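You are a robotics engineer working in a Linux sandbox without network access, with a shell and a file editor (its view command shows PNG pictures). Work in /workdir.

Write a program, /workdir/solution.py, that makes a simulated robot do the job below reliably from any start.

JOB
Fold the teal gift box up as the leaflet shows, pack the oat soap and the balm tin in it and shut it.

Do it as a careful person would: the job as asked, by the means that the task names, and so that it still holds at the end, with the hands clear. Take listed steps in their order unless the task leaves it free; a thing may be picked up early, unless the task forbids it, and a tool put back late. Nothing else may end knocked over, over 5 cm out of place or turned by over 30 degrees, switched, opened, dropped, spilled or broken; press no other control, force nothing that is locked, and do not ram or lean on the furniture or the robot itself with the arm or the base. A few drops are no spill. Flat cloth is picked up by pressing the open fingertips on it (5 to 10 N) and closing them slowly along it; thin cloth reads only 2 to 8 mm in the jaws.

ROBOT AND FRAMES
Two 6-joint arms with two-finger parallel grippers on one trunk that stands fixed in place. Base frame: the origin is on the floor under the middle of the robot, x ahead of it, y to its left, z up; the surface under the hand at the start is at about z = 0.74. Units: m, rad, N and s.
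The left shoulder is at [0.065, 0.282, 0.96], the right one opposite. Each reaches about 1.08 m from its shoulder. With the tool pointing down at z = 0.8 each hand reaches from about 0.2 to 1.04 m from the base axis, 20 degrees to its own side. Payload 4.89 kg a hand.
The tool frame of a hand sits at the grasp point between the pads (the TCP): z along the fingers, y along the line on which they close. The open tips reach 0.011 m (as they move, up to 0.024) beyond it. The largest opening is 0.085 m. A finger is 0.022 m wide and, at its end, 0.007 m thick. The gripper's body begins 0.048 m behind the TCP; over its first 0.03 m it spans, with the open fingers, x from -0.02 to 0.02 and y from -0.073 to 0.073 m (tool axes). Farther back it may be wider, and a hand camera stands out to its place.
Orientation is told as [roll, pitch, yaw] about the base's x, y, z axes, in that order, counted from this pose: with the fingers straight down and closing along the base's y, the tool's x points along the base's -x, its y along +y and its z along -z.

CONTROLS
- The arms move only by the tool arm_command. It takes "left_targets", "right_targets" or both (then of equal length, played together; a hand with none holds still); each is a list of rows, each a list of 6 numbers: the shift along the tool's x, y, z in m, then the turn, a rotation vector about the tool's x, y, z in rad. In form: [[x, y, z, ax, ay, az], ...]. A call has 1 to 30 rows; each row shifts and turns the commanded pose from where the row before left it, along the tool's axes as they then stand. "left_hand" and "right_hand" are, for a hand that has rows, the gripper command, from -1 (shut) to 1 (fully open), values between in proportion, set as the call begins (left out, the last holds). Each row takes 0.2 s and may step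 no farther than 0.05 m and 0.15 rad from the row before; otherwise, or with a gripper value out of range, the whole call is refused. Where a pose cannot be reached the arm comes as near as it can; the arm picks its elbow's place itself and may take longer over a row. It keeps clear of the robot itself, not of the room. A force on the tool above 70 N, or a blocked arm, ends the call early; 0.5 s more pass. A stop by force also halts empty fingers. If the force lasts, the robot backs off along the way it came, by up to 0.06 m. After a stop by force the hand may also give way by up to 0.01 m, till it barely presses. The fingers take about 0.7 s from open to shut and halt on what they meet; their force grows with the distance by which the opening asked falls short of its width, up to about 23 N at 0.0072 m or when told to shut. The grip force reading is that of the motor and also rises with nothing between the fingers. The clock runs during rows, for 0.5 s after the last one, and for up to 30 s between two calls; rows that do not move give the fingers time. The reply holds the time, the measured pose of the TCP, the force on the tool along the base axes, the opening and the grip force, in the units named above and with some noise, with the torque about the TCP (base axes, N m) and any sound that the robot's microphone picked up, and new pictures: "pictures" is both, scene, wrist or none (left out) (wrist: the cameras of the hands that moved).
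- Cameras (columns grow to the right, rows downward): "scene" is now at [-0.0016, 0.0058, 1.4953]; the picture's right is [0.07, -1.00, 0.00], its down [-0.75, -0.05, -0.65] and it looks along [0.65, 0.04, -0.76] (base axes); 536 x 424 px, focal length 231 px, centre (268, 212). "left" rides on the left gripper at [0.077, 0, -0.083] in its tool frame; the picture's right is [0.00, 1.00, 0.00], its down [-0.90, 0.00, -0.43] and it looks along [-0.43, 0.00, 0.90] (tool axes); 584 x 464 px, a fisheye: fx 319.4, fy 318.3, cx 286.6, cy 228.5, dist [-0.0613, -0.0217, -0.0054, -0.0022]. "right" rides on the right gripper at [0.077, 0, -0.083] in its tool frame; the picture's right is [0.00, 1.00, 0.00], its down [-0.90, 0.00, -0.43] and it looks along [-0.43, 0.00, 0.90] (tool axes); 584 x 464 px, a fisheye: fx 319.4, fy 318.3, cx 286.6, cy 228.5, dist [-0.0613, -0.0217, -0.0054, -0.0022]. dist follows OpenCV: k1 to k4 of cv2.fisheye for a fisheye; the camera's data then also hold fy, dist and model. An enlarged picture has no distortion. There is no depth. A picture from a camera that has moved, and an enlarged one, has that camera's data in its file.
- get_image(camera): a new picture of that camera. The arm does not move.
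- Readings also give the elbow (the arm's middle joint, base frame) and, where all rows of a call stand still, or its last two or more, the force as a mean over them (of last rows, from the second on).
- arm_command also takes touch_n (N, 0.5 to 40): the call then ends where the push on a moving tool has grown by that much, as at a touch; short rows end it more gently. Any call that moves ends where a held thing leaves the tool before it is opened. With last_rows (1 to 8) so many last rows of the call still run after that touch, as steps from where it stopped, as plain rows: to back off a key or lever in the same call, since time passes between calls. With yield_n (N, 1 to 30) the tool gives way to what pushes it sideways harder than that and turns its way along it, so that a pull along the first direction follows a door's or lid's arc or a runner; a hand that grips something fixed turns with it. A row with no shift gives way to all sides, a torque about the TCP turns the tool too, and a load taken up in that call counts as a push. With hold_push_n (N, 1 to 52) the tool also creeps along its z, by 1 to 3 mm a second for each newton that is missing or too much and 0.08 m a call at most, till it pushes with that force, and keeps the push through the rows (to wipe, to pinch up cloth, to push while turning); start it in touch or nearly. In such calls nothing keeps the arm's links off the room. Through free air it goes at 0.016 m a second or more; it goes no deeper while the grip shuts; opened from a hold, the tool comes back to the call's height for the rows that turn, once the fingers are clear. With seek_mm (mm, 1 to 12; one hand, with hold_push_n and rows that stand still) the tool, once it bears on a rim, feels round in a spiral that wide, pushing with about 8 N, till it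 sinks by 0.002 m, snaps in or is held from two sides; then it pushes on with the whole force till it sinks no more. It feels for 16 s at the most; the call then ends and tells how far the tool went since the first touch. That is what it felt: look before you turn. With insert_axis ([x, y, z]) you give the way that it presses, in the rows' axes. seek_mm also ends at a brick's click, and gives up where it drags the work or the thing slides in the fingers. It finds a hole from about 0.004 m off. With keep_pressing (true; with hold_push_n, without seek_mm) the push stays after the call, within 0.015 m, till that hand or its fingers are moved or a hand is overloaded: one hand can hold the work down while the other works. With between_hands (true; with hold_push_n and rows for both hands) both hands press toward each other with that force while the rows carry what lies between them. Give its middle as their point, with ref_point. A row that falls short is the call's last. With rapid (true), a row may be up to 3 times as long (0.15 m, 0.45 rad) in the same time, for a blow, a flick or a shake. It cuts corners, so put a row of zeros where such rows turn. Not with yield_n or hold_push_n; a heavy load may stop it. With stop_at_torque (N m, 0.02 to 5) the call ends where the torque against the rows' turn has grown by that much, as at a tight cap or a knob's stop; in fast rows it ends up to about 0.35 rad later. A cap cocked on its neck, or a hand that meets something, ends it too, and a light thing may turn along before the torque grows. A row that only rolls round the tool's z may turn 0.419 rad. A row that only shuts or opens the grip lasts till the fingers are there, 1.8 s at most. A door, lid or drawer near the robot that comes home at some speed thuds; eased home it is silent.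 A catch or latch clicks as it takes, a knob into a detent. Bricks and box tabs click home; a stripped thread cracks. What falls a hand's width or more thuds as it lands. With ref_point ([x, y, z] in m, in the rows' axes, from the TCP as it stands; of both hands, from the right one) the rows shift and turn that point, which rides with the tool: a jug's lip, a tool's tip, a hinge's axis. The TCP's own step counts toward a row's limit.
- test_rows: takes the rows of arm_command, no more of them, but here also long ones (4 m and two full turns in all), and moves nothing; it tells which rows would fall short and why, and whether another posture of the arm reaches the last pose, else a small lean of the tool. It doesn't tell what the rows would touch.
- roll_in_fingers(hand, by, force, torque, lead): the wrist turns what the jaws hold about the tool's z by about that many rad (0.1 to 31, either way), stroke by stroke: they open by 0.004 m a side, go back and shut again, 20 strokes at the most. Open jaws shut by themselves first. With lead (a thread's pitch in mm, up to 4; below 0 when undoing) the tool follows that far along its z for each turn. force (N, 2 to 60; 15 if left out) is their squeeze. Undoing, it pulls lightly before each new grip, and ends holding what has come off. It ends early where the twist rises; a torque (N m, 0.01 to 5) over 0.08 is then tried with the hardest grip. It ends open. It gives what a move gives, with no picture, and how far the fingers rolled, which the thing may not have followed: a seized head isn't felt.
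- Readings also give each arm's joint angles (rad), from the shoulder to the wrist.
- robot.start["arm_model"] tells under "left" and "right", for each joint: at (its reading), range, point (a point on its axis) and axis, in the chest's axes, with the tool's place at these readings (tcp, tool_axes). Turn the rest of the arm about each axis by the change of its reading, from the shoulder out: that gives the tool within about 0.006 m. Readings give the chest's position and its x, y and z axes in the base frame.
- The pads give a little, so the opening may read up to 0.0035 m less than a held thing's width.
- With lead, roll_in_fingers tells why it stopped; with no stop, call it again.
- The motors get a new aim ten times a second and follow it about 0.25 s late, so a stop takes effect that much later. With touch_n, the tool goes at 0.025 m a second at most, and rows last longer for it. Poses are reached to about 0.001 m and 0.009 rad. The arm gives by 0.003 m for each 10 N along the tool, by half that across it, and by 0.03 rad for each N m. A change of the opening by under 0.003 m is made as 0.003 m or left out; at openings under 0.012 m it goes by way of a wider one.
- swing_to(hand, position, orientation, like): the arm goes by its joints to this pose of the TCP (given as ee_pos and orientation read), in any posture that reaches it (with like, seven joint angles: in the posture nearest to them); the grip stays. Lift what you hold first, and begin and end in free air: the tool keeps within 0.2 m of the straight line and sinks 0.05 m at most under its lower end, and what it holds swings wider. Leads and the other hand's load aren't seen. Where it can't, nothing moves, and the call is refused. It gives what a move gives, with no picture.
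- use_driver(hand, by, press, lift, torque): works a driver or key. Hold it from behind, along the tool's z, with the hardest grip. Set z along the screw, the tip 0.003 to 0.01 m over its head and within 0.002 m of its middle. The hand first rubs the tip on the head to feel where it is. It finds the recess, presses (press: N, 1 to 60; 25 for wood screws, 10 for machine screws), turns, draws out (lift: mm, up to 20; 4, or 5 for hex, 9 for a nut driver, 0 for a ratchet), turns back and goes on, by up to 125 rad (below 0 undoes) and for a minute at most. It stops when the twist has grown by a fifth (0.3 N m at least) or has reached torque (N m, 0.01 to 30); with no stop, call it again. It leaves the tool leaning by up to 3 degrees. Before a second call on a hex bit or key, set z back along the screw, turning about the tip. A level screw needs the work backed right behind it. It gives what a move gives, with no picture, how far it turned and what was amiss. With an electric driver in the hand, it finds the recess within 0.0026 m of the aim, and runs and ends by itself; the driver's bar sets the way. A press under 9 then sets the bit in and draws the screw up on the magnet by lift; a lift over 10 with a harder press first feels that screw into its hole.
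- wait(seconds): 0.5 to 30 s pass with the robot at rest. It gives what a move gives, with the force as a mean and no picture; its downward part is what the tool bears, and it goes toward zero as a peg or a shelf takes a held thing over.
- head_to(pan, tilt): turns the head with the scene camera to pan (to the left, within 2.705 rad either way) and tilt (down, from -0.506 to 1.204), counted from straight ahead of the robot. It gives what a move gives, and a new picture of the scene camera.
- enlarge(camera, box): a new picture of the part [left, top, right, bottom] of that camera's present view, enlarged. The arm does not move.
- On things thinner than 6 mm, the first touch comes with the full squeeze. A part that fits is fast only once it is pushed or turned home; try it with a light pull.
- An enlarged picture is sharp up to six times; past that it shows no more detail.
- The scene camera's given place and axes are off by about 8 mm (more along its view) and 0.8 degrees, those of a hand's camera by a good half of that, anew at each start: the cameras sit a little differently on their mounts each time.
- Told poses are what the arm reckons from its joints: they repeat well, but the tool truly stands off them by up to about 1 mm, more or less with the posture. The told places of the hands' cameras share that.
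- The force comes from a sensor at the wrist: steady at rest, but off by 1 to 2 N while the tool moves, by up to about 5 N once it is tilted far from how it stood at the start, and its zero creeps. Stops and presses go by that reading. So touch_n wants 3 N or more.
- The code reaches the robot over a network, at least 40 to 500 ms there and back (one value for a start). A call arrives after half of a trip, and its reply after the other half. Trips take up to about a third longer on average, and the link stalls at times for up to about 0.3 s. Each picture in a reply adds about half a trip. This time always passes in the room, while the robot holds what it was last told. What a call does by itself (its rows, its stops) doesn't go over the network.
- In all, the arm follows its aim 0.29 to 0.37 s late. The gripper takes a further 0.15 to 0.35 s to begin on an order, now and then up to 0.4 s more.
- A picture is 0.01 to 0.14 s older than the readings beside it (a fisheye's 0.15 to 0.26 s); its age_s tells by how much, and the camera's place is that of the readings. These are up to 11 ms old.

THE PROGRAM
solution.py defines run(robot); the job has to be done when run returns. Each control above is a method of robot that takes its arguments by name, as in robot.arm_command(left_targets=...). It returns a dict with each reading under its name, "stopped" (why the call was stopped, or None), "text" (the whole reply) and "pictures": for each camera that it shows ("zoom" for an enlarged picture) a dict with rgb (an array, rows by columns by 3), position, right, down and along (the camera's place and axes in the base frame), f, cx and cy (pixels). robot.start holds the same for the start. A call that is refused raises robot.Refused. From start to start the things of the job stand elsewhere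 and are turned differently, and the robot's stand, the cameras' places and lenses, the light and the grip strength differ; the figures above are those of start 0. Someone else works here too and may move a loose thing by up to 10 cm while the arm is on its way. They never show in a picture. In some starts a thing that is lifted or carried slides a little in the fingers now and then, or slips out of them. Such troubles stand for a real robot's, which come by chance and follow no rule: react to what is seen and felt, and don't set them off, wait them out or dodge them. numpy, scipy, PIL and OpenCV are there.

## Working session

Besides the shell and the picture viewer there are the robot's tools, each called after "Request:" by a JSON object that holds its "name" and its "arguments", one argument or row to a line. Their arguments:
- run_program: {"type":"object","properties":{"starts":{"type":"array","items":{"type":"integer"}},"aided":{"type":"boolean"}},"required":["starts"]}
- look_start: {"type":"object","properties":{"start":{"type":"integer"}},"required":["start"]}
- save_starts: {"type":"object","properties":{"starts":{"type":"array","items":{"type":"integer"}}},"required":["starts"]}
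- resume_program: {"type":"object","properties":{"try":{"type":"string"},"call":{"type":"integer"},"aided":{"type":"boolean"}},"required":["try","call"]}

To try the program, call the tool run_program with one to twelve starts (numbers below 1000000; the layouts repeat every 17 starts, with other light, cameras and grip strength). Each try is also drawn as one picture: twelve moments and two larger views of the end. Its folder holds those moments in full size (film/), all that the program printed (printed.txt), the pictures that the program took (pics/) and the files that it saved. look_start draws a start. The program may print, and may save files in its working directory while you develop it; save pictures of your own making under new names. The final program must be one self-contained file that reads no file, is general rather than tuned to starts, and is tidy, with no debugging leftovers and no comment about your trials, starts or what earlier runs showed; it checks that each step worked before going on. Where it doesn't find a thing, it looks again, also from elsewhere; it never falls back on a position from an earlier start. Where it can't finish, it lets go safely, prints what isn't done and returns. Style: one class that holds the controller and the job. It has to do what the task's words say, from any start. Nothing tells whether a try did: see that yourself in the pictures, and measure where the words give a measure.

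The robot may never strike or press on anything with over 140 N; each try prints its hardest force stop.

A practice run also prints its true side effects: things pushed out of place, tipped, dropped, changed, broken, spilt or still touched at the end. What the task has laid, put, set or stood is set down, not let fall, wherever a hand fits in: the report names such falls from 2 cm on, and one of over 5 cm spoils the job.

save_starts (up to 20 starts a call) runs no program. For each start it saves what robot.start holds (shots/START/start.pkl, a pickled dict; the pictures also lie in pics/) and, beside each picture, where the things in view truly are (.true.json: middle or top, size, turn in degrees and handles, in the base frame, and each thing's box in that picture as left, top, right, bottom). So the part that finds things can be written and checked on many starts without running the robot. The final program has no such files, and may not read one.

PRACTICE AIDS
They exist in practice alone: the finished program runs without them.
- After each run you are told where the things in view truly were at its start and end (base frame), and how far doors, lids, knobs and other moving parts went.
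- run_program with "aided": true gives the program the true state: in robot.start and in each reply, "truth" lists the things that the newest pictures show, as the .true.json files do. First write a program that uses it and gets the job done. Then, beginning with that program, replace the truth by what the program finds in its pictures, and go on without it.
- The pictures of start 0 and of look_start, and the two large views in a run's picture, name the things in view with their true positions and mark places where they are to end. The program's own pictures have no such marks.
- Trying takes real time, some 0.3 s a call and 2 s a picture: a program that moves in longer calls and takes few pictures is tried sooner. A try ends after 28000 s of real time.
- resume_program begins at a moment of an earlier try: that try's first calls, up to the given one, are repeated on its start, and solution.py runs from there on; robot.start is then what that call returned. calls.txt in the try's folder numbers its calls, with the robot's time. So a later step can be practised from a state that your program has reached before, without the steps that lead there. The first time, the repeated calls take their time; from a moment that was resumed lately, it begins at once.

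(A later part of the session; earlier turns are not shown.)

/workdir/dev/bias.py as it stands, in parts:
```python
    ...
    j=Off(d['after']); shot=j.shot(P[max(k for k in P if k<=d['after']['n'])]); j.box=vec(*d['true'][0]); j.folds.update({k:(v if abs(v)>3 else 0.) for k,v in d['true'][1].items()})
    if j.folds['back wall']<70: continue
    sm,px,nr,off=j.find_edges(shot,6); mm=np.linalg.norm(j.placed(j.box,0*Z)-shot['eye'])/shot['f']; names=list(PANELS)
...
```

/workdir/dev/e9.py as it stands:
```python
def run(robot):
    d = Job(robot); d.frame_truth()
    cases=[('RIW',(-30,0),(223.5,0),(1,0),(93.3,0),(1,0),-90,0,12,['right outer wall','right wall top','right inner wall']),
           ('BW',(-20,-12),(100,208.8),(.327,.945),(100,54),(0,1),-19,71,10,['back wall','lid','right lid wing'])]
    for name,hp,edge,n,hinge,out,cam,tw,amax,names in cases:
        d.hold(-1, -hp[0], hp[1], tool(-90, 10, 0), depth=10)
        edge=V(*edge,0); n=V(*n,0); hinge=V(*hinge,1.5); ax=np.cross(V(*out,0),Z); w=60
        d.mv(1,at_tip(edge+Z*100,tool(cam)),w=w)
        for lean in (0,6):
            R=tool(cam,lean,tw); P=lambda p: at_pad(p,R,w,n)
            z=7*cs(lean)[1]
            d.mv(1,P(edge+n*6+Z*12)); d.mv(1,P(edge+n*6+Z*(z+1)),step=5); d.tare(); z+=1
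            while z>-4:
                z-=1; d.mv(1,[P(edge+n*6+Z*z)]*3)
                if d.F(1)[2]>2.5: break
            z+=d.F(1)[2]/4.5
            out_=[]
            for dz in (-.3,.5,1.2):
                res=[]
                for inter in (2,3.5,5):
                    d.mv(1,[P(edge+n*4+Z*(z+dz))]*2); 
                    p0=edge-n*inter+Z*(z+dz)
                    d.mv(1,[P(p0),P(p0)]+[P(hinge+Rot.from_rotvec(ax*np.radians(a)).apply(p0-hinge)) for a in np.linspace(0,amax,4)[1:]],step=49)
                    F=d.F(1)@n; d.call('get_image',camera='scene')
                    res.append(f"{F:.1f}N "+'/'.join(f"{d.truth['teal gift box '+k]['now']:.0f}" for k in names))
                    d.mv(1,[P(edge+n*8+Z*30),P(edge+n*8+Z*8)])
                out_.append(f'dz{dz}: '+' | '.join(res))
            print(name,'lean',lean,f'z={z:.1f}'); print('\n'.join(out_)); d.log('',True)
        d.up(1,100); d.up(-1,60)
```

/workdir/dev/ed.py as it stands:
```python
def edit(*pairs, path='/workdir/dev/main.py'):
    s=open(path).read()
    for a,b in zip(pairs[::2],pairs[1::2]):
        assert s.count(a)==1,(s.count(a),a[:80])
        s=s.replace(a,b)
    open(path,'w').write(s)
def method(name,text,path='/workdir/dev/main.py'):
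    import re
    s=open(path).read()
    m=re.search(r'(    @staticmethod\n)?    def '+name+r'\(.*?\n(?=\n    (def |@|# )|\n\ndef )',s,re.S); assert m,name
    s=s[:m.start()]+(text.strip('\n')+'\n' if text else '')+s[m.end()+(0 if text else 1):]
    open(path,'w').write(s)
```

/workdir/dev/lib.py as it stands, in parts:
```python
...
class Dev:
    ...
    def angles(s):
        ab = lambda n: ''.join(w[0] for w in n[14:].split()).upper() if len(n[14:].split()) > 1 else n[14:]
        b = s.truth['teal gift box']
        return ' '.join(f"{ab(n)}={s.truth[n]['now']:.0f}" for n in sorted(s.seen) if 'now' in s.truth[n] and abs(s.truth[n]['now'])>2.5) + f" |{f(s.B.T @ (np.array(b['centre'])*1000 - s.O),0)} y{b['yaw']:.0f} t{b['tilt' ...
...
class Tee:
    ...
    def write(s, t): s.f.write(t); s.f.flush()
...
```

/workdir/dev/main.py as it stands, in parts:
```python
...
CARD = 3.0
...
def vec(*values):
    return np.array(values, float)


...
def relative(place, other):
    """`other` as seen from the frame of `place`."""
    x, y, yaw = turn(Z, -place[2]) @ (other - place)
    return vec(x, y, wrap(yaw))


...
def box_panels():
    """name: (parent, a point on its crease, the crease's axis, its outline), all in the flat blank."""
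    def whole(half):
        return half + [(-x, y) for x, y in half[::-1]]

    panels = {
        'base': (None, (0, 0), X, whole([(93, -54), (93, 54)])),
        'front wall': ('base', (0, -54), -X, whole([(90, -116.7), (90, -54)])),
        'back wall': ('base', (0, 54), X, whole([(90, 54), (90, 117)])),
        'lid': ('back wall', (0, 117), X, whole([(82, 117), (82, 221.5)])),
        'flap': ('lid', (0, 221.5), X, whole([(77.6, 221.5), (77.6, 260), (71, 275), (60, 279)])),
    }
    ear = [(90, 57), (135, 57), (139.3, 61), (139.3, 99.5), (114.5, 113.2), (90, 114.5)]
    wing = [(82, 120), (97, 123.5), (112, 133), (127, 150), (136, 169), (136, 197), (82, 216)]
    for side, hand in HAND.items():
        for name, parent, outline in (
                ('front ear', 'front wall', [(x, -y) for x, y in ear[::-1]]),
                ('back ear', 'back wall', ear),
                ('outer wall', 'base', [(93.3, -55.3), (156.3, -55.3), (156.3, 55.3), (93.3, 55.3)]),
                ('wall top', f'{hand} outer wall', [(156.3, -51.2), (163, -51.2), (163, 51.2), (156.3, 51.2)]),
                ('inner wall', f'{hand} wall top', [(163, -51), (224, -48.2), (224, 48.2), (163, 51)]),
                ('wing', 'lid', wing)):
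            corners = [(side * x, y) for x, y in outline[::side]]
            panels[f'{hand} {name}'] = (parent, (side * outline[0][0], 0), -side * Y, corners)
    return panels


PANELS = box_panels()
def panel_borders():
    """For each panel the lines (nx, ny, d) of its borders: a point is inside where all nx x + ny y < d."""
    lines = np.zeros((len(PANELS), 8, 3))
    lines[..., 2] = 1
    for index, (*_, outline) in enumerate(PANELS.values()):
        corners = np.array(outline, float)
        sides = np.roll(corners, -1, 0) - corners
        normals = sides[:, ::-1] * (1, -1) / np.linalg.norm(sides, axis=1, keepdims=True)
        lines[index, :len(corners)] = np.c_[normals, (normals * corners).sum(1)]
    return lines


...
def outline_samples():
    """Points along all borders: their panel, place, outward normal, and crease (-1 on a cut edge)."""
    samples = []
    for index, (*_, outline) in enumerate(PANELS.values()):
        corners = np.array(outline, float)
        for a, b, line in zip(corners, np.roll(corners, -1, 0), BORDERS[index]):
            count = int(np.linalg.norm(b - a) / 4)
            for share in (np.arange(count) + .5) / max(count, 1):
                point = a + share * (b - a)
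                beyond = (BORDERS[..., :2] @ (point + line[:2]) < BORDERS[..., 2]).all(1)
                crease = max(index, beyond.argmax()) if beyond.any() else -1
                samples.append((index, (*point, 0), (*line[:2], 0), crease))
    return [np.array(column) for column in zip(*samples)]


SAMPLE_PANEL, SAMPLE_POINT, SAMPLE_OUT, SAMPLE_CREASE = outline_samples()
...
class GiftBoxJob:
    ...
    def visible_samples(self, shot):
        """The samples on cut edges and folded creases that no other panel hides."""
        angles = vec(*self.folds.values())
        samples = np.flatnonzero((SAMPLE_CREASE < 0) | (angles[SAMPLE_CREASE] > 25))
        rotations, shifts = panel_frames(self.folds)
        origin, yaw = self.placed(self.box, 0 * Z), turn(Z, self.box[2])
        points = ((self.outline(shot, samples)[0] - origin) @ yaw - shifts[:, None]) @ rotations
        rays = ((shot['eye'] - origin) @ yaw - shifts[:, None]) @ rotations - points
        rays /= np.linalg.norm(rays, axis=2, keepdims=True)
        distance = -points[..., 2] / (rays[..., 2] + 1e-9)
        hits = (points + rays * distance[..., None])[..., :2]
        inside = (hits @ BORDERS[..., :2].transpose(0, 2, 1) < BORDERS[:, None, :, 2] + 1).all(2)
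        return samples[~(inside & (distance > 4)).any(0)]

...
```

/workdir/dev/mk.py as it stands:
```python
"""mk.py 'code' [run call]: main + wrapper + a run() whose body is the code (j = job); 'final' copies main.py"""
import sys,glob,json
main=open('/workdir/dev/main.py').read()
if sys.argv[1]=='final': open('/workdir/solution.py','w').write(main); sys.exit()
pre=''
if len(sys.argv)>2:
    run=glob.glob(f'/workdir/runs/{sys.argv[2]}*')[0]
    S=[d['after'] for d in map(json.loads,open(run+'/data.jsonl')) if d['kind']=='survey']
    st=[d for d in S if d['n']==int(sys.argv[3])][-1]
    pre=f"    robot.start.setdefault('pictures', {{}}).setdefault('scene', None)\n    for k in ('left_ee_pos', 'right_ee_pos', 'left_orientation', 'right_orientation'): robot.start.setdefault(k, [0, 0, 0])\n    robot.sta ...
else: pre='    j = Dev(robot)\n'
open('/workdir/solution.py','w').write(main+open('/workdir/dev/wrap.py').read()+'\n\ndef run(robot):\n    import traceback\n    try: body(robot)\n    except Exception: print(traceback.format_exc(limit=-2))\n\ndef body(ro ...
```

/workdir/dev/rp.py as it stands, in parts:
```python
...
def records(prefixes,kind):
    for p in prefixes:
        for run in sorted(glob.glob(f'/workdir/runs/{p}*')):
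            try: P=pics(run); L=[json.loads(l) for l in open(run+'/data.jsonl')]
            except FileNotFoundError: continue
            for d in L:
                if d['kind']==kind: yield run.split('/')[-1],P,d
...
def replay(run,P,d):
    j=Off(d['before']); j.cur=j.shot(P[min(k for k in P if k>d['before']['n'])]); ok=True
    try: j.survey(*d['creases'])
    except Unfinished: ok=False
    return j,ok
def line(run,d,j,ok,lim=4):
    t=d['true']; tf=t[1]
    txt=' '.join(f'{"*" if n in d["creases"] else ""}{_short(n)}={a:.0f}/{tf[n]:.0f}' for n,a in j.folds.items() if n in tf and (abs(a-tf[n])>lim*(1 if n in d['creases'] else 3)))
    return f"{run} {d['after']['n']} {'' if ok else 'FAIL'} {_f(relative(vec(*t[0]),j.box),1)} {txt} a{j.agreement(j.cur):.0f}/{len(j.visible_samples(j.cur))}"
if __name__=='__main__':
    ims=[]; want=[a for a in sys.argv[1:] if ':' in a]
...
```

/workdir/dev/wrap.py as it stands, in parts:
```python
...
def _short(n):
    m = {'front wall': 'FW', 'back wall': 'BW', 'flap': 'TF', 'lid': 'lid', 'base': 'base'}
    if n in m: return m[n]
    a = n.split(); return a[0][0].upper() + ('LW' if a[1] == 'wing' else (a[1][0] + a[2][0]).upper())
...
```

```bash
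cd /workdir/dev; cat > st.py <<'EOF'
"""st.py RUNS: summary of offline survey replay vs truth"""
from rp import *
from rp import _short,_f
from multiprocessing import Pool
R=[r for r in records(sys.argv[1].split(','),'survey') if r[2]['true'] and any(r[2]['before']['err']['scene'])]
def one(i):
    run,P,d=R[i]; j,ok=replay(run,P,d); t=d['true']; f=t[1]
    stage=0 if f.get('front wall',0)<50 else 1 if f.get('back wall',0)<70 else 2 if max(f.get('left outer wall',0),f.get('right outer wall',0))<50 else 3 if f.get('lid',0)<50 else 4
    return stage,relative(vec(*t[0]),j.box),ok,[(n,j.folds[n],f[n]) for n in d['creases'] if n in f],run,d['after']['n']
if __name__=='__main__':
    with Pool(2) as p: O=p.map(one,range(len(R)))
    for s in range(5):
        e=np.array([o[1] for o in O if o[0]==s and o[2]])
        if len(e): print(s,len(e),'mean',e.mean(0).round(1),'sd',e.std(0).round(1),'max',np.abs(e).max(0).round(1),'fail',[(o[4],o[5]) for o in O if o[0]==s and not o[2]])
    C={}
    for o in O:
        for n,a,b in o[3]: C.setdefault(_short(n)[-2:] if _short(n)[0] in 'LR' else _short(n),[]).append(f'{a-b:.0f}')
    for k,v in C.items(): print(k,' '.join(v))
EOF
time python3 st.py 045,047
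```

```text
0 76 mean [0.3 0.8 0.1] sd [0.7 1.3 0.3] max [1.9 3.4 0.8] fail []
1 10 mean [ 0.6 -0.   0.2] sd [1.  0.5 0.2] max [1.8 0.7 0.6] fail []
FW -1 -0 -1 -1 -1
BW 0 1 0 0 0
BE -0 -1 1 -0 1 -0 -0 5 0 0
FE -0 -8 1 -0 2 -5 0 -0 0 -8
OW -1 29 -0 0 -2 -1 -0 -1 -1 -1 -0 -1 -1
WT 9 -36 6 2 12 11 1 9 10 9 8 13 10
IW 0 -50 -6 -2 -11 -1 -2 -2 -1 -5 -1 -4 -1
LW 12 -0 4 -0 4 -0 3 -0
real	0m35.800s
user	1m5.343s
sys	0m0.214s
```

```bash
cd /workdir/dev; python3 - <<'EOF'
s=open('st.py').read()
s=s.replace("    stage=0 if f.get('front wall',0)<50 else 1 if f.get('back wall',0)<70 else 2 if max(f.get('left outer wall',0),f.get('right outer wall',0))<50 else 3 if f.get('lid',0)<50 else 4","    g=d['after']['folds']; stage=0 if g['front wall']<50 else 1 if g['back wall']<70 else 2 if max(g['left outer wall'],g['right outer wall'])<50 else 3 if g['lid']<50 else 4")
open('st.py','w').write(s)
EOF
python3 st.py 045,047
cp main.py main_c6.py
python3 - <<'EOF'
from ed import *
edit("""        samples = np.flatnonzero((SAMPLE_CREASE < 0) | (angles[SAMPLE_CREASE] > 25))""",
"""        samples = np.flatnonzero((SAMPLE_CREASE < 0) | (angles[SAMPLE_CREASE] > 25) & (SAMPLE_CREASE != SAMPLE_PANEL))""")
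EOF
python3 st.py 045,047
```

```text
0 19 mean [ 0.3 -0.1  0. ] sd [0.9 0.7 0.2] max [1.8 1.6 0.4] fail []
1 15 mean [ 0.5 -0.1  0.1] sd [0.9 0.8 0.2] max [1.8 1.6 0.6] fail []
2 15 mean [0.3 0.3 0.1] sd [0.6 1.2 0.2] max [1.4 2.3 0.5] fail []
3 33 mean [0.3 1.7 0.2] sd [0.8 1.1 0.3] max [1.9 3.4 0.8] fail []
4 4 mean [-0.   1.6  0.1] sd [0.7 1.1 0.3] max [1.2 2.8 0.5] fail []
FW -1 -0 -1 -1 -1
BW 0 1 0 0 0
BE -0 -1 1 -0 1 -0 -0 5 0 0
FE -0 -8 1 -0 2 -5 0 -0 0 -8
OW -1 29 -0 0 -2 -1 -0 -1 -1 -1 -0 -1 -1
WT 9 -36 6 2 12 11 1 9 10 9 8 13 10
IW 0 -50 -6 -2 -11 -1 -2 -2 -1 -5 -1 -4 -1
LW 12 -0 4 -0 4 -0 3 -0
0 19 mean [ 0.3 -0.1  0. ] sd [0.9 0.7 0.2] max [1.8 1.6 0.4] fail []
1 15 mean [0.5 0.1 0.1] sd [0.9 0.9 0.3] max [2.  1.9 0.7] fail []
2 15 mean [ 0.2 -0.4  0.1] sd [0.6 1.  0.2] max [1.4 2.7 0.4] fail []
3 33 mean [ 0.3 -0.   0.2] sd [0.6 1.4 0.3] max [1.6 3.2 0.7] fail []
4 4 mean [-0.1  0.9  0.1] sd [0.8 2.2 0.3] max [1.4 2.9 0.5] fail []
FW -1 -1 -1 -1 -1
BW 1 1 0 0 0
BE 0 -1 1 0 1 -0 0 -1 0 0
FE -0 -0 1 -0 2 0 0 -0 0 -0
OW 5 30 -2 -3 0 8 1 -3 6 0 11 0 5
WT 2 -36 -4 1 -22 6 4 6 -3 9 -1 6 -1
IW -1 -50 9 6 20 1 -4 -3 3 -5 -3 -6 1
LW 5 0 4 -0 0 -0 4 -0
```

```bash
cd /workdir/dev; cp main_c6.py main.py
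python3 - <<'EOF'
from ed import *
edit("""                crease = max(index, beyond.argmax()) if beyond.any() else -1
""","""                crease = max(index, beyond.argmax()) if beyond.any() else -1
                if crease == index and name in ('front wall', 'back wall'):
                    point = point - line[:2] * CARD / 2  # these walls stand on the base's edge
""","""    for index, (*_, outline) in enumerate(PANELS.values()):
        corners = np.array(outline, float)
        for a, b, line""","""    for index, (name, (*_, outline)) in enumerate(PANELS.items()):
        corners = np.array(outline, float)
        for a, b, line""")
EOF
python3 st.py 045,047
```

```text
0 19 mean [ 0.3 -0.1  0. ] sd [0.9 0.7 0.2] max [1.8 1.6 0.4] fail []
1 15 mean [ 0.5 -0.   0.1] sd [0.9 0.8 0.2] max [1.8 1.5 0.6] fail []
2 15 mean [0.2 0.  0.1] sd [0.6 1.  0.2] max [1.4 2.1 0.5] fail []
3 33 mean [0.3 0.2 0.3] sd [0.8 1.1 0.3] max [2.5 3.3 0.7] fail []
4 4 mean [ 0.   1.  -0.2] sd [0.7 1.4 0.7] max [1.2 2.6 1.2] fail []
FW -1 -0 -1 -1 -1
BW 0 1 0 0 0
BE -0 -1 1 0 1 -0 -0 -1 0 0
FE -0 -8 1 -0 2 -5 0 -0 -0 -7
OW -1 29 1 1 -1 -1 -0 -1 -1 -1 -0 -1 -1
WT 3 -36 0 -3 6 11 -1 9 9 9 8 13 9
IW -3 -50 -1 2 -7 -1 0 -1 1 -5 -0 -4 -0
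LW 12 -0 4 0 4 0 4 -0
```

```bash
cd /workdir/dev; python3 mk.py "j.run()"
```

```text
(no output)
```

Request:
{"name": "run_program", "arguments": {
  "starts": [34,36,37,39,40,41],
  "aided": true
}}

```text
start 34: the program ran to its end; ended at 847 s after 372 calls; force stops 0; side effects: none; picture: runs/048_start34/film.png
truly, at the start (base frame, m): teal gift box middle [0.635, 0.048, 0.741], turned -76.0 degrees; oat soap middle [0.715, 0.309, 0.749], turned 82.0 degrees; teal gift box inside top [0.639, 0.049, 0.743], turned -76.0 degrees; balm tin middle [0.594, -0.226, 0.749], turned 32.0 degrees; teal gift box right inner wall middle [0.682, -0.141, 0.741], turned to 0.0 degrees (shut 90.0, open 0.0); teal gift box right wall top middle [0.673, -0.108, 0.741], turned to 0.0 degrees (shut 90.0, open 0.0); teal gift box right outer wall middle [0.665, -0.074, 0.741], turned to -0.0 degrees (shut 90.0, open 0.0); teal gift box right front ear middle [0.581, -0.083, 0.741], turned to -0.0 degrees (shut 90.0, open 0.0); teal gift box left inner wall middle [0.589, 0.236, 0.741], turned to 0.0 degrees (shut 90.0, open 0.0); teal gift box right back ear middle [0.744, -0.043, 0.741], turned to 0.0 degrees (shut 90.0, open 0.0); teal gift box left wall top middle [0.597, 0.203, 0.741], turned to 0.0 degrees (shut 90.0, open 0.0); teal gift box left back ear middle [0.69, 0.178, 0.741], turned to 0.0 degrees (shut 90.0, open 0.0); teal gift box left lid wing middle [0.775, 0.19, 0.741], turned to 0.0 degrees (shut 90.0, open 0.0); teal gift box left outer wall middle [0.606, 0.169, 0.741], turned to -0.0 degrees (shut 90.0, open 0.0); teal gift box right lid wing middle [0.825, -0.014, 0.741], turned to 0.0 degrees (shut 90.0, open 0.0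); teal gift box front wall middle [0.553, 0.027, 0.741], turned to 0.0 degrees (shut 90.0, open 0.0)
truly, at the end (base frame, m): teal gift box middle [0.553, 0.0, 0.741], turned -88.0 degrees; oat soap middle [0.558, 0.041, 0.752], turned -2.0 degrees; teal gift box left wall top middle [0.549, 0.09, 0.805], turned to 81.1 degrees (shut 90.0, open 0.0); teal gift box right wall top middle [0.557, -0.09, 0.805], turned to 80.8 degrees (shut 90.0, open 0.0); teal gift box left outer wall middle [0.549, 0.094, 0.773], turned to 89.6 degrees (shut 90.0, open 0.0); teal gift box right front ear middle [0.527, -0.091, 0.772], turned to 89.5 degrees (shut 90.0, open 0.0); teal gift box right outer wall middle [0.557, -0.093, 0.773], turned to 89.6 degrees (shut 90.0, open 0.0); teal gift box left front ear middle [0.519, 0.089, 0.772], turned to 89.5 degrees (shut 90.0, open 0.0); teal gift box left inner wall middle [0.55, 0.087, 0.775], turned to 98.2 degrees (shut 90.0, open 0.0); teal gift box left lid wing middle [0.551, 0.082, 0.78], turned to 91.2 degrees (shut 90.0, open 0.0); teal gift box right inner wall middle [0.557, -0.086, 0.775], turned to 98.5 degrees (shut 90.0, open 0.0); teal gift box right lid wing middle [0.558, -0.082, 0.78], turned to 89.2 degrees (shut 90.0, open 0.0); teal gift box lid middle [0.554, 0.0, 0.803], turned to 90.6 degrees (shut 90.0, open 0.0); teal gift box tuck flap middle [0.502, -0.002, 0.773], turned to 89.0 degrees (shut 90.0, open 0.0); teal gift box front wall middle [0.499, -0.002, 0.773], turned to 89.2 degrees (shut 90.0, open 0.0); teal gift box back wall middle [0.607, 0.003, 0.773], turned to 91.2 degrees (shut 90.0, open 0.0)
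truly, parts that move: teal gift box right inner wall turns from 90 (shut) to 0 (open) degrees: 0 at the start, 0 to 108.5 on the way, 98.5 at the end; teal gift box right wall top turns from 90 (shut) to 0 (open) degrees: 0 at the start, -0.1 to 99.5 on the way, 80.8 at the end; teal gift box right outer wall turns from 90 (shut) to 0 (open) degrees: -0 at the start, -0 to 90.4 on the way, 89.6 at the end; teal gift box right front ear turns from 90 (shut) to 0 (open) degrees: -0 at the start, -20.9 to 148.2 on the way, 89.5 at the end; teal gift box left inner wall turns from 90 (shut) to 0 (open) degrees: 0 at the start, 0 to 107.9 on the way, 98.2 at the end; teal gift box right back ear turns from 90 (shut) to 0 (open) degrees: 0 at the start, -27.8 to 144.2 on the way, 89.5 at the end; teal gift box left wall top turns from 90 (shut) to 0 (open) degrees: 0 at the start, -0.1 to 99.4 on the way, 81.1 at the end; teal gift box left back ear turns from 90 (shut) to 0 (open) degrees: 0 at the start, -27.8 to 145.7 on the way, 89.5 at the end
The box is folded, packed and shut.

start 36: the program ran to its end; ended at 939 s after 367 calls; force stops 0; side effects: none; picture: runs/048_start36/film.png
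truly, at the start (base frame, m): teal gift box middle [0.751, -0.061, 0.741], turned -58.0 degrees; oat soap middle [0.823, 0.315, 0.749], turned 169.0 degrees; teal gift box inside top [0.754, -0.059, 0.743], turned -58.0 degrees; balm tin middle [0.784, -0.42, 0.749], turned -17.0 degrees; teal gift box left inner wall middle [0.647, 0.103, 0.741], turned to 0.0 degrees (shut 90.0, open 0.0); teal gift box left wall top middle [0.665, 0.074, 0.741], turned to 0.0 degrees (shut 90.0, open 0.0); teal gift box left outer wall middle [0.684, 0.044, 0.741], turned to -0.0 degrees (shut 90.0, open 0.0); teal gift box left front ear middle [0.619, -0.01, 0.741], turned to -0.0 degrees (shut 90.0, open 0.0); teal gift box left back ear middle [0.761, 0.08, 0.741], turned to 0.0 degrees (shut 90.0, open 0.0); teal gift box left lid wing middle [0.837, 0.119, 0.741], turned to 0.0 degrees (shut 90.0, open 0.0); teal gift box front wall middle [0.679, -0.107, 0.741], turned to 0.0 degrees (shut 90.0, open 0.0); teal gift box back wall middle [0.823, -0.015, 0.741], turned to -0.0 degrees (shut 90.0, open 0.0); teal gift box right front ear middle [0.741, -0.202, 0.741], turned to -0.0 degrees (shut 90.0, open 0.0); teal gift box lid middle [0.894, 0.03, 0.741], turned to -0.0 degrees (shut 90.0, open 0.0)
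truly, at the end (base frame, m): teal gift box middle [0.653, 0.001, 0.741], turned -89.0 degrees; oat soap middle [0.659, 0.042, 0.752], turned 175.0 degrees; teal gift box left wall top middle [0.652, 0.091, 0.805], turned to 82.0 degrees (shut 90.0, open 0.0); teal gift box right wall top middle [0.654, -0.089, 0.805], turned to 81.1 degrees (shut 90.0, open 0.0); teal gift box left outer wall middle [0.652, 0.095, 0.773], turned to 89.6 degrees (shut 90.0, open 0.0); teal gift box left front ear middle [0.622, 0.091, 0.772], turned to 89.5 degrees (shut 90.0, open 0.0); teal gift box right outer wall middle [0.654, -0.092, 0.773], turned to 89.6 degrees (shut 90.0, open 0.0); teal gift box left inner wall middle [0.652, 0.088, 0.774], turned to 97.3 degrees (shut 90.0, open 0.0); teal gift box left lid wing middle [0.653, 0.083, 0.779], turned to 90.7 degrees (shut 90.0, open 0.0); teal gift box right inner wall middle [0.654, -0.085, 0.775], turned to 98.2 degrees (shut 90.0, open 0.0); teal gift box right lid wing middle [0.655, -0.081, 0.779], turned to 89.1 degrees (shut 90.0, open 0.0); teal gift box lid middle [0.654, 0.001, 0.802], turned to 91.1 degrees (shut 90.0, open 0.0); teal gift box front wall middle [0.599, 0.001, 0.773], turned to 89.2 degrees (shut 90.0, open 0.0); teal gift box tuck flap middle [0.602, 0.001, 0.772], turned to 88.5 degrees (shut 90.0, open 0.0); teal gift box back wall middle [0.707, 0.002, 0.773], turned to 91.2 degrees (shut 90.0, open 0.0)
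truly, parts that move: teal gift box left inner wall turns from 90 (shut) to 0 (open) degrees: 0 at the start, 0 to 111.1 on the way, 97.3 at the end; teal gift box left wall top turns from 90 (shut) to 0 (open) degrees: 0 at the start, -0.2 to 99.4 on the way, 82 at the end; teal gift box left outer wall turns from 90 (shut) to 0 (open) degrees: -0 at the start, -0.4 to 90.4 on the way, 89.6 at the end; teal gift box left front ear turns from 90 (shut) to 0 (open) degrees: -0 at the start, -16.5 to 148.3 on the way, 89.5 at the end; teal gift box left back ear turns from 90 (shut) to 0 (open) degrees: 0 at the start, -26 to 145.3 on the way, 89.5 at the end; teal gift box left lid wing turns from 90 (shut) to 0 (open) degrees: 0 at the start, 0 to 152.1 on the way, 90.7 at the end; teal gift box front wall turns from 90 (shut) to 0 (open) degrees: 0 at the start, 0 to 142.3 on the way, 89.2 at the end; teal gift box back wall turns from 90 (shut) to 0 (open) degrees: -0 at the start, -0 to 147.2 on the way, 91.2 at the end
The box is folded, packed and shut.

start 37: the program ran to its end; ended at 769 s after 371 calls; force stops 0; side effects: none; picture: runs/048_start37/film.png
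truly, at the start (base frame, m): teal gift box middle [0.607, 0.072, 0.741], turned -122.0 degrees; oat soap middle [0.835, 0.294, 0.749], turned 167.0 degrees; teal gift box inside top [0.611, 0.07, 0.743], turned -122.0 degrees; balm tin middle [0.736, -0.237, 0.749], turned 42.0 degrees; teal gift box left front ear middle [0.597, 0.213, 0.741], turned to -0.0 degrees (shut 90.0, open 0.0); teal gift box left inner wall middle [0.712, 0.236, 0.741], turned to 0.0 degrees (shut 90.0, open 0.0); teal gift box left wall top middle [0.693, 0.207, 0.741], turned to 0.0 degrees (shut 90.0, open 0.0); teal gift box left outer wall middle [0.674, 0.177, 0.741], turned to -0.0 degrees (shut 90.0, open 0.0); teal gift box front wall middle [0.535, 0.118, 0.741], turned to 0.0 degrees (shut 90.0, open 0.0); teal gift box right lid wing middle [0.694, -0.108, 0.741], turned to 0.0 degrees (shut 90.0, open 0.0); teal gift box right back ear middle [0.617, -0.069, 0.741], turned to 0.0 degrees (shut 90.0, open 0.0); teal gift box right inner wall middle [0.503, -0.092, 0.741], turned to 0.0 degrees (shut 90.0, open 0.0); teal gift box right wall top middle [0.522, -0.063, 0.741], turned to 0.0 degrees (shut 90.0, open 0.0); teal gift box right outer wall middle [0.54, -0.034, 0.741], turned to -0.0 degrees (shut 90.0, open 0.0); teal gift box left back ear middle [0.739, 0.123, 0.741], turned to 0.0 degrees (shut 90.0, open 0.0); teal gift box lid middle [0.75, -0.019, 0.741], turned to -0.0 degrees (shut 90.0, open 0.0)
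truly, at the end (base frame, m): teal gift box middle [0.564, 0.001, 0.741], turned -88.0 degrees; oat soap middle [0.571, 0.041, 0.752], turned 177.0 degrees; teal gift box left wall top middle [0.561, 0.091, 0.805], turned to 82.4 degrees (shut 90.0, open 0.0); teal gift box right wall top middle [0.566, -0.089, 0.805], turned to 80.8 degrees (shut 90.0, open 0.0); teal gift box left outer wall middle [0.561, 0.095, 0.773], turned to 89.6 degrees (shut 90.0, open 0.0); teal gift box left front ear middle [0.531, 0.09, 0.772], turned to 89.5 degrees (shut 90.0, open 0.0); teal gift box right front ear middle [0.536, -0.09, 0.772], turned to 89.5 degrees (shut 90.0, open 0.0); teal gift box right outer wall middle [0.566, -0.092, 0.773], turned to 89.6 degrees (shut 90.0, open 0.0); teal gift box left inner wall middle [0.561, 0.088, 0.774], turned to 96.9 degrees (shut 90.0, open 0.0); teal gift box left lid wing middle [0.562, 0.083, 0.779], turned to 91.1 degrees (shut 90.0, open 0.0); teal gift box right inner wall middle [0.566, -0.085, 0.775], turned to 98.5 degrees (shut 90.0, open 0.0); teal gift box right lid wing middle [0.567, -0.081, 0.779], turned to 89.1 degrees (shut 90.0, open 0.0); teal gift box lid middle [0.564, 0.001, 0.803], turned to 90.9 degrees (shut 90.0, open 0.0); teal gift box front wall middle [0.509, 0.0, 0.773], turned to 89.2 degrees (shut 90.0, open 0.0); teal gift box tuck flap middle [0.512, 0.0, 0.772], turned to 88.7 degrees (shut 90.0, open 0.0); teal gift box back wall middle [0.617, 0.003, 0.773], turned to 91.2 degrees (shut 90.0, open 0.0)
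truly, parts that move: teal gift box left front ear turns from 90 (shut) to 0 (open) degrees: -0 at the start, -24.7 to 148.8 on the way, 89.5 at the end; teal gift box left inner wall turns from 90 (shut) to 0 (open) degrees: 0 at the start, 0 to 107.2 on the way, 96.9 at the end; teal gift box left wall top turns from 90 (shut) to 0 (open) degrees: 0 at the start, -0.1 to 99.3 on the way, 82.4 at the end; teal gift box left outer wall turns from 90 (shut) to 0 (open) degrees: -0 at the start, -0.1 to 90.4 on the way, 89.6 at the end; teal gift box front wall turns from 90 (shut) to 0 (open) degrees: 0 at the start, 0 to 145.3 on the way, 89.2 at the end; teal gift box right lid wing turns from 90 (shut) to 0 (open) degrees: 0 at the start, 0 to 150 on the way, 89.1 at the end; teal gift box right back ear turns from 90 (shut) to 0 (open) degrees: 0 at the start, -26.3 to 141.5 on the way, 89.5 at the end; teal gift box right inner wall turns from 90 (shut) to 0 (open) degrees: 0 at the start, 0 to 111.4 on the way, 98.5 at the end
The box is folded, packed and shut.

start 39: the program ran to its end; ended at 763 s after 359 calls; force stops 0; side effects: none; picture: runs/048_start39/film.png
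truly, at the start (base frame, m): teal gift box middle [0.708, 0.06, 0.741], turned -96.0 degrees; oat soap middle [0.799, 0.409, 0.749], turned -53.0 degrees; teal gift box inside top [0.712, 0.06, 0.743], turned -96.0 degrees; balm tin middle [0.663, -0.238, 0.749], turned -10.0 degrees; teal gift box right front ear middle [0.613, -0.045, 0.741], turned to -0.0 degrees (shut 90.0, open 0.0); teal gift box right inner wall middle [0.688, -0.133, 0.741], turned to 0.0 degrees (shut 90.0, open 0.0); teal gift box right wall top middle [0.692, -0.099, 0.741], turned to 0.0 degrees (shut 90.0, open 0.0); teal gift box right outer wall middle [0.695, -0.064, 0.741], turned to -0.0 degrees (shut 90.0, open 0.0); teal gift box left inner wall middle [0.728, 0.253, 0.741], turned to 0.0 degrees (shut 90.0, open 0.0); teal gift box left wall top middle [0.724, 0.219, 0.741], turned to 0.0 degrees (shut 90.0, open 0.0); teal gift box front wall middle [0.623, 0.069, 0.741], turned to 0.0 degrees (shut 90.0, open 0.0); teal gift box left front ear middle [0.636, 0.182, 0.741], turned to -0.0 degrees (shut 90.0, open 0.0); teal gift box left outer wall middle [0.721, 0.184, 0.741], turned to -0.0 degrees (shut 90.0, open 0.0); teal gift box right back ear middle [0.78, -0.062, 0.741], turned to 0.0 degrees (shut 90.0, open 0.0); teal gift box left back ear middle [0.803, 0.165, 0.741], turned to 0.0 degrees (shut 90.0, open 0.0); teal gift box back wall middle [0.793, 0.051, 0.741], turned to -0.0 degrees (shut 90.0, open 0.0)
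truly, at the end (base frame, m): teal gift box middle [0.608, 0.003, 0.741], turned -89.0 degrees; oat soap middle [0.615, 0.044, 0.752], turned -5.0 degrees; teal gift box left wall top middle [0.607, 0.093, 0.805], turned to 81.1 degrees (shut 90.0, open 0.0); teal gift box right wall top middle [0.609, -0.087, 0.805], turned to 81.7 degrees (shut 90.0, open 0.0); teal gift box left outer wall middle [0.607, 0.097, 0.773], turned to 89.6 degrees (shut 90.0, open 0.0); teal gift box right front ear middle [0.578, -0.087, 0.772], turned to 89.5 degrees (shut 90.0, open 0.0); teal gift box right outer wall middle [0.609, -0.09, 0.773], turned to 89.6 degrees (shut 90.0, open 0.0); teal gift box left inner wall middle [0.607, 0.09, 0.775], turned to 98.2 degrees (shut 90.0, open 0.0); teal gift box left lid wing middle [0.608, 0.085, 0.779], turned to 90.4 degrees (shut 90.0, open 0.0); teal gift box right inner wall middle [0.609, -0.083, 0.775], turned to 97.6 degrees (shut 90.0, open 0.0); teal gift box right lid wing middle [0.61, -0.079, 0.779], turned to 90.2 degrees (shut 90.0, open 0.0); teal gift box lid middle [0.608, 0.003, 0.802], turned to 91.3 degrees (shut 90.0, open 0.0); teal gift box front wall middle [0.554, 0.003, 0.773], turned to 89.2 degrees (shut 90.0, open 0.0); teal gift box tuck flap middle [0.557, 0.003, 0.772], turned to 88.3 degrees (shut 90.0, open 0.0); teal gift box back wall middle [0.661, 0.004, 0.773], turned to 91.2 degrees (shut 90.0, open 0.0)
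truly, parts that move: teal gift box right front ear turns from 90 (shut) to 0 (open) degrees: -0 at the start, -17.9 to 148.8 on the way, 89.5 at the end; teal gift box right inner wall turns from 90 (shut) to 0 (open) degrees: 0 at the start, 0 to 109.5 on the way, 97.6 at the end; teal gift box right wall top turns from 90 (shut) to 0 (open) degrees: 0 at the start, -0.1 to 99.5 on the way, 81.7 at the end; teal gift box right outer wall turns from 90 (shut) to 0 (open) degrees: -0 at the start, -0.4 to 90.4 on the way, 89.6 at the end; teal gift box left inner wall turns from 90 (shut) to 0 (open) degrees: 0 at the start, 0 to 109.1 on the way, 98.2 at the end; teal gift box left wall top turns from 90 (shut) to 0 (open) degrees: 0 at the start, -0.1 to 98.7 on the way, 81.1 at the end; teal gift box front wall turns from 90 (shut) to 0 (open) degrees: 0 at the start, 0 to 142.8 on the way, 89.2 at the end; teal gift box left front ear turns from 90 (shut) to 0 (open) degrees: -0 at the start, -17.9 to 147 on the way, 89.5 at the end
The box is folded, packed and shut.

start 40: the program ran to its end; ended at 744 s after 348 calls; force stops 0; side effects: none; picture: runs/048_start40/film.png
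truly, at the start (base frame, m): teal gift box middle [0.664, -0.005, 0.741], turned 67.0 degrees; oat soap middle [0.601, 0.225, 0.749], turned -53.0 degrees; teal gift box inside top [0.661, -0.003, 0.743], turned 67.0 degrees; balm tin middle [0.717, -0.369, 0.749], turned -147.0 degrees; teal gift box right lid wing middle [0.549, 0.158, 0.741], turned to 0.0 degrees (shut 90.0, open 0.0); teal gift box right back ear middle [0.631, 0.133, 0.741], turned to 0.0 degrees (shut 90.0, open 0.0); teal gift box tuck flap middle [0.434, 0.093, 0.741], turned to -0.0 degrees (shut 90.0, open 0.0); teal gift box lid middle [0.508, 0.062, 0.741], turned to -0.0 degrees (shut 90.0, open 0.0); teal gift box back wall middle [0.585, 0.029, 0.741], turned to -0.0 degrees (shut 90.0, open 0.0); teal gift box right outer wall middle [0.713, 0.11, 0.741], turned to -0.0 degrees (shut 90.0, open 0.0); teal gift box right wall top middle [0.727, 0.142, 0.741], turned to 0.0 degrees (shut 90.0, open 0.0); teal gift box left inner wall middle [0.588, -0.183, 0.741], turned to 0.0 degrees (shut 90.0, open 0.0); teal gift box right inner wall middle [0.74, 0.174, 0.741], turned to 0.0 degrees (shut 90.0, open 0.0); teal gift box left wall top middle [0.602, -0.152, 0.741], turned to 0.0 degrees (shut 90.0, open 0.0); teal gift box left lid wing middle [0.467, -0.035, 0.741], turned to 0.0 degrees (shut 90.0, open 0.0); teal gift box left outer wall middle [0.615, -0.12, 0.741], turned to -0.0 degrees (shut 90.0, open 0.0)
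truly, at the end (base frame, m): teal gift box middle [0.561, 0.003, 0.741], turned -87.0 degrees; oat soap middle [0.57, 0.045, 0.752], turned -2.0 degrees; balm tin middle [0.57, -0.023, 0.752], turned -143.0 degrees; teal gift box left wall top middle [0.557, 0.093, 0.805], turned to 81.3 degrees (shut 90.0, open 0.0); teal gift box right wall top middle [0.566, -0.088, 0.805], turned to 81.0 degrees (shut 90.0, open 0.0); teal gift box left outer wall middle [0.557, 0.096, 0.773], turned to 89.6 degrees (shut 90.0, open 0.0); teal gift box left front ear middle [0.526, 0.091, 0.772], turned to 89.5 degrees (shut 90.0, open 0.0); teal gift box right front ear middle [0.535, -0.089, 0.772], turned to 89.5 degrees (shut 90.0, open 0.0); teal gift box right outer wall middle [0.566, -0.091, 0.773], turned to 89.6 degrees (shut 90.0, open 0.0); teal gift box left inner wall middle [0.557, 0.089, 0.775], turned to 98.0 degrees (shut 90.0, open 0.0); teal gift box left lid wing middle [0.558, 0.085, 0.78], turned to 89.1 degrees (shut 90.0, open 0.0); teal gift box right inner wall middle [0.566, -0.084, 0.775], turned to 98.3 degrees (shut 90.0, open 0.0); teal gift box right lid wing middle [0.566, -0.079, 0.78], turned to 89.7 degrees (shut 90.0, open 0.0); teal gift box lid middle [0.562, 0.003, 0.803], turned to 90.8 degrees (shut 90.0, open 0.0); teal gift box front wall middle [0.507, 0.0, 0.773], turned to 89.2 degrees (shut 90.0, open 0.0); teal gift box tuck flap middle [0.51, 0.0, 0.773], turned to 88.8 degrees (shut 90.0, open 0.0)
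truly, parts that move: teal gift box right lid wing turns from 90 (shut) to 0 (open) degrees: 0 at the start, 0 to 151.3 on the way, 89.7 at the end; teal gift box right back ear turns from 90 (shut) to 0 (open) degrees: 0 at the start, -23 to 143.6 on the way, 89.5 at the end; teal gift box tuck flap turns from 90 (shut) to 0 (open) degrees: -0 at the start, -0.4 to 102.2 on the way, 88.8 at the end; teal gift box lid turns from 90 (shut) to 0 (open) degrees: -0 at the start, -2 to 90.8 on the way, 90.8 at the end; teal gift box back wall turns from 90 (shut) to 0 (open) degrees: -0 at the start, -0 to 146.1 on the way, 91.2 at the end; teal gift box right outer wall turns from 90 (shut) to 0 (open) degrees: -0 at the start, -0 to 90.4 on the way, 89.6 at the end; teal gift box right wall top turns from 90 (shut) to 0 (open) degrees: 0 at the start, 0 to 99.4 on the way, 81 at the end; teal gift box left inner wall turns from 90 (shut) to 0 (open) degrees: 0 at the start, 0 to 110.1 on the way, 98 at the end
The box is folded, packed and shut.

start 41: the program ran to its end; ended at 799 s after 378 calls; force stops 0; side effects: none; picture: runs/048_start41/film.png
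truly, at the start (base frame, m): teal gift box middle [0.747, -0.127, 0.741], turned -58.0 degrees; oat soap middle [0.791, 0.344, 0.749], turned 28.0 degrees; teal gift box inside top [0.751, -0.125, 0.743], turned -58.0 degrees; balm tin middle [0.735, -0.386, 0.749], turned -60.0 degrees; teal gift box left inner wall middle [0.645, 0.038, 0.741], turned to 0.0 degrees (shut 90.0, open 0.0); teal gift box left wall top middle [0.663, 0.008, 0.741], turned to 0.0 degrees (shut 90.0, open 0.0); teal gift box left outer wall middle [0.681, -0.021, 0.741], turned to -0.0 degrees (shut 90.0, open 0.0); teal gift box right front ear middle [0.736, -0.268, 0.741], turned to -0.0 degrees (shut 90.0, open 0.0); teal gift box left back ear middle [0.759, 0.014, 0.741], turned to 0.0 degrees (shut 90.0, open 0.0); teal gift box left front ear middle [0.616, -0.075, 0.741], turned to -0.0 degrees (shut 90.0, open 0.0); teal gift box front wall middle [0.675, -0.172, 0.741], turned to 0.0 degrees (shut 90.0, open 0.0); teal gift box left lid wing middle [0.836, 0.051, 0.741], turned to 0.0 degrees (shut 90.0, open 0.0); teal gift box right outer wall middle [0.813, -0.234, 0.741], turned to -0.0 degrees (shut 90.0, open 0.0); teal gift box right wall top middle [0.832, -0.263, 0.741], turned to 0.0 degrees (shut 90.0, open 0.0); teal gift box right inner wall middle [0.85, -0.292, 0.741], turned to 0.0 degrees (shut 90.0, open 0.0); teal gift box back wall middle [0.82, -0.082, 0.741], turned to -0.0 degrees (shut 90.0, open 0.0)
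truly, at the end (base frame, m): teal gift box middle [0.659, 0.002, 0.741], turned -91.0 degrees; oat soap middle [0.791, 0.344, 0.749], turned 28.0 degrees; teal gift box inside top [0.663, 0.002, 0.743], turned -91.0 degrees; balm tin middle [0.735, -0.386, 0.749], turned -60.0 degrees; teal gift box right lid wing middle [0.712, -0.104, 0.857], turned to 1.3 degrees (shut 90.0, open 0.0); teal gift box left lid wing middle [0.716, 0.106, 0.857], turned to 1.4 degrees (shut 90.0, open 0.0); teal gift box left wall top middle [0.661, 0.092, 0.805], turned to 80.8 degrees (shut 90.0, open 0.0); teal gift box right wall top middle [0.657, -0.088, 0.805], turned to 80.7 degrees (shut 90.0, open 0.0); teal gift box left outer wall middle [0.662, 0.095, 0.773], turned to 89.6 degrees (shut 90.0, open 0.0); teal gift box right outer wall middle [0.657, -0.092, 0.773], turned to 89.6 degrees (shut 90.0, open 0.0); teal gift box left inner wall middle [0.661, 0.088, 0.775], turned to 98.5 degrees (shut 90.0, open 0.0); teal gift box right inner wall middle [0.658, -0.084, 0.775], turned to 98.6 degrees (shut 90.0, open 0.0); teal gift box left back ear middle [0.692, 0.091, 0.772], turned to 89.5 degrees (shut 90.0, open 0.0); teal gift box tuck flap middle [0.715, 0.001, 0.937], turned to -0.0 degrees (shut 90.0, open 0.0); teal gift box lid middle [0.714, 0.001, 0.857], turned to 0.6 degrees (shut 90.0, open 0.0); teal gift box front wall middle [0.605, 0.003, 0.773], turned to 88.9 degrees (shut 90.0, open 0.0)
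truly, parts that move: teal gift box left inner wall turns from 90 (shut) to 0 (open) degrees: 0 at the start, 0 to 110.3 on the way, 98.5 at the end; teal gift box left wall top turns from 90 (shut) to 0 (open) degrees: 0 at the start, -0.1 to 97.5 on the way, 80.8 at the end; teal gift box left outer wall turns from 90 (shut) to 0 (open) degrees: -0 at the start, -0.4 to 90.4 on the way, 89.6 at the end; teal gift box right front ear turns from 90 (shut) to 0 (open) degrees: -0 at the start, -21.7 to 149.7 on the way, 89.5 at the end; teal gift box left back ear turns from 90 (shut) to 0 (open) degrees: 0 at the start, -21.7 to 142.7 on the way, 89.5 at the end; teal gift box left front ear turns from 90 (shut) to 0 (open) degrees: -0 at the start, -21.7 to 147.9 on the way, 89.5 at the end; teal gift box front wall turns from 90 (shut) to 0 (open) degrees: 0 at the start, 0 to 144.2 on the way, 88.9 at the end; teal gift box left lid wing turns from 90 (shut) to 0 (open) degrees: 0 at the start, 0 to 6.7 on the way, 1.4 at the end
Trying again: the oat soap could not be gripped
Trying again: the oat soap could not be gripped
Trying again: the oat soap could not be gripped
Trying again: the oat soap could not be gripped
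Stopped, as packing the oat soap failed. Not done: packing, shutting the lid.
```

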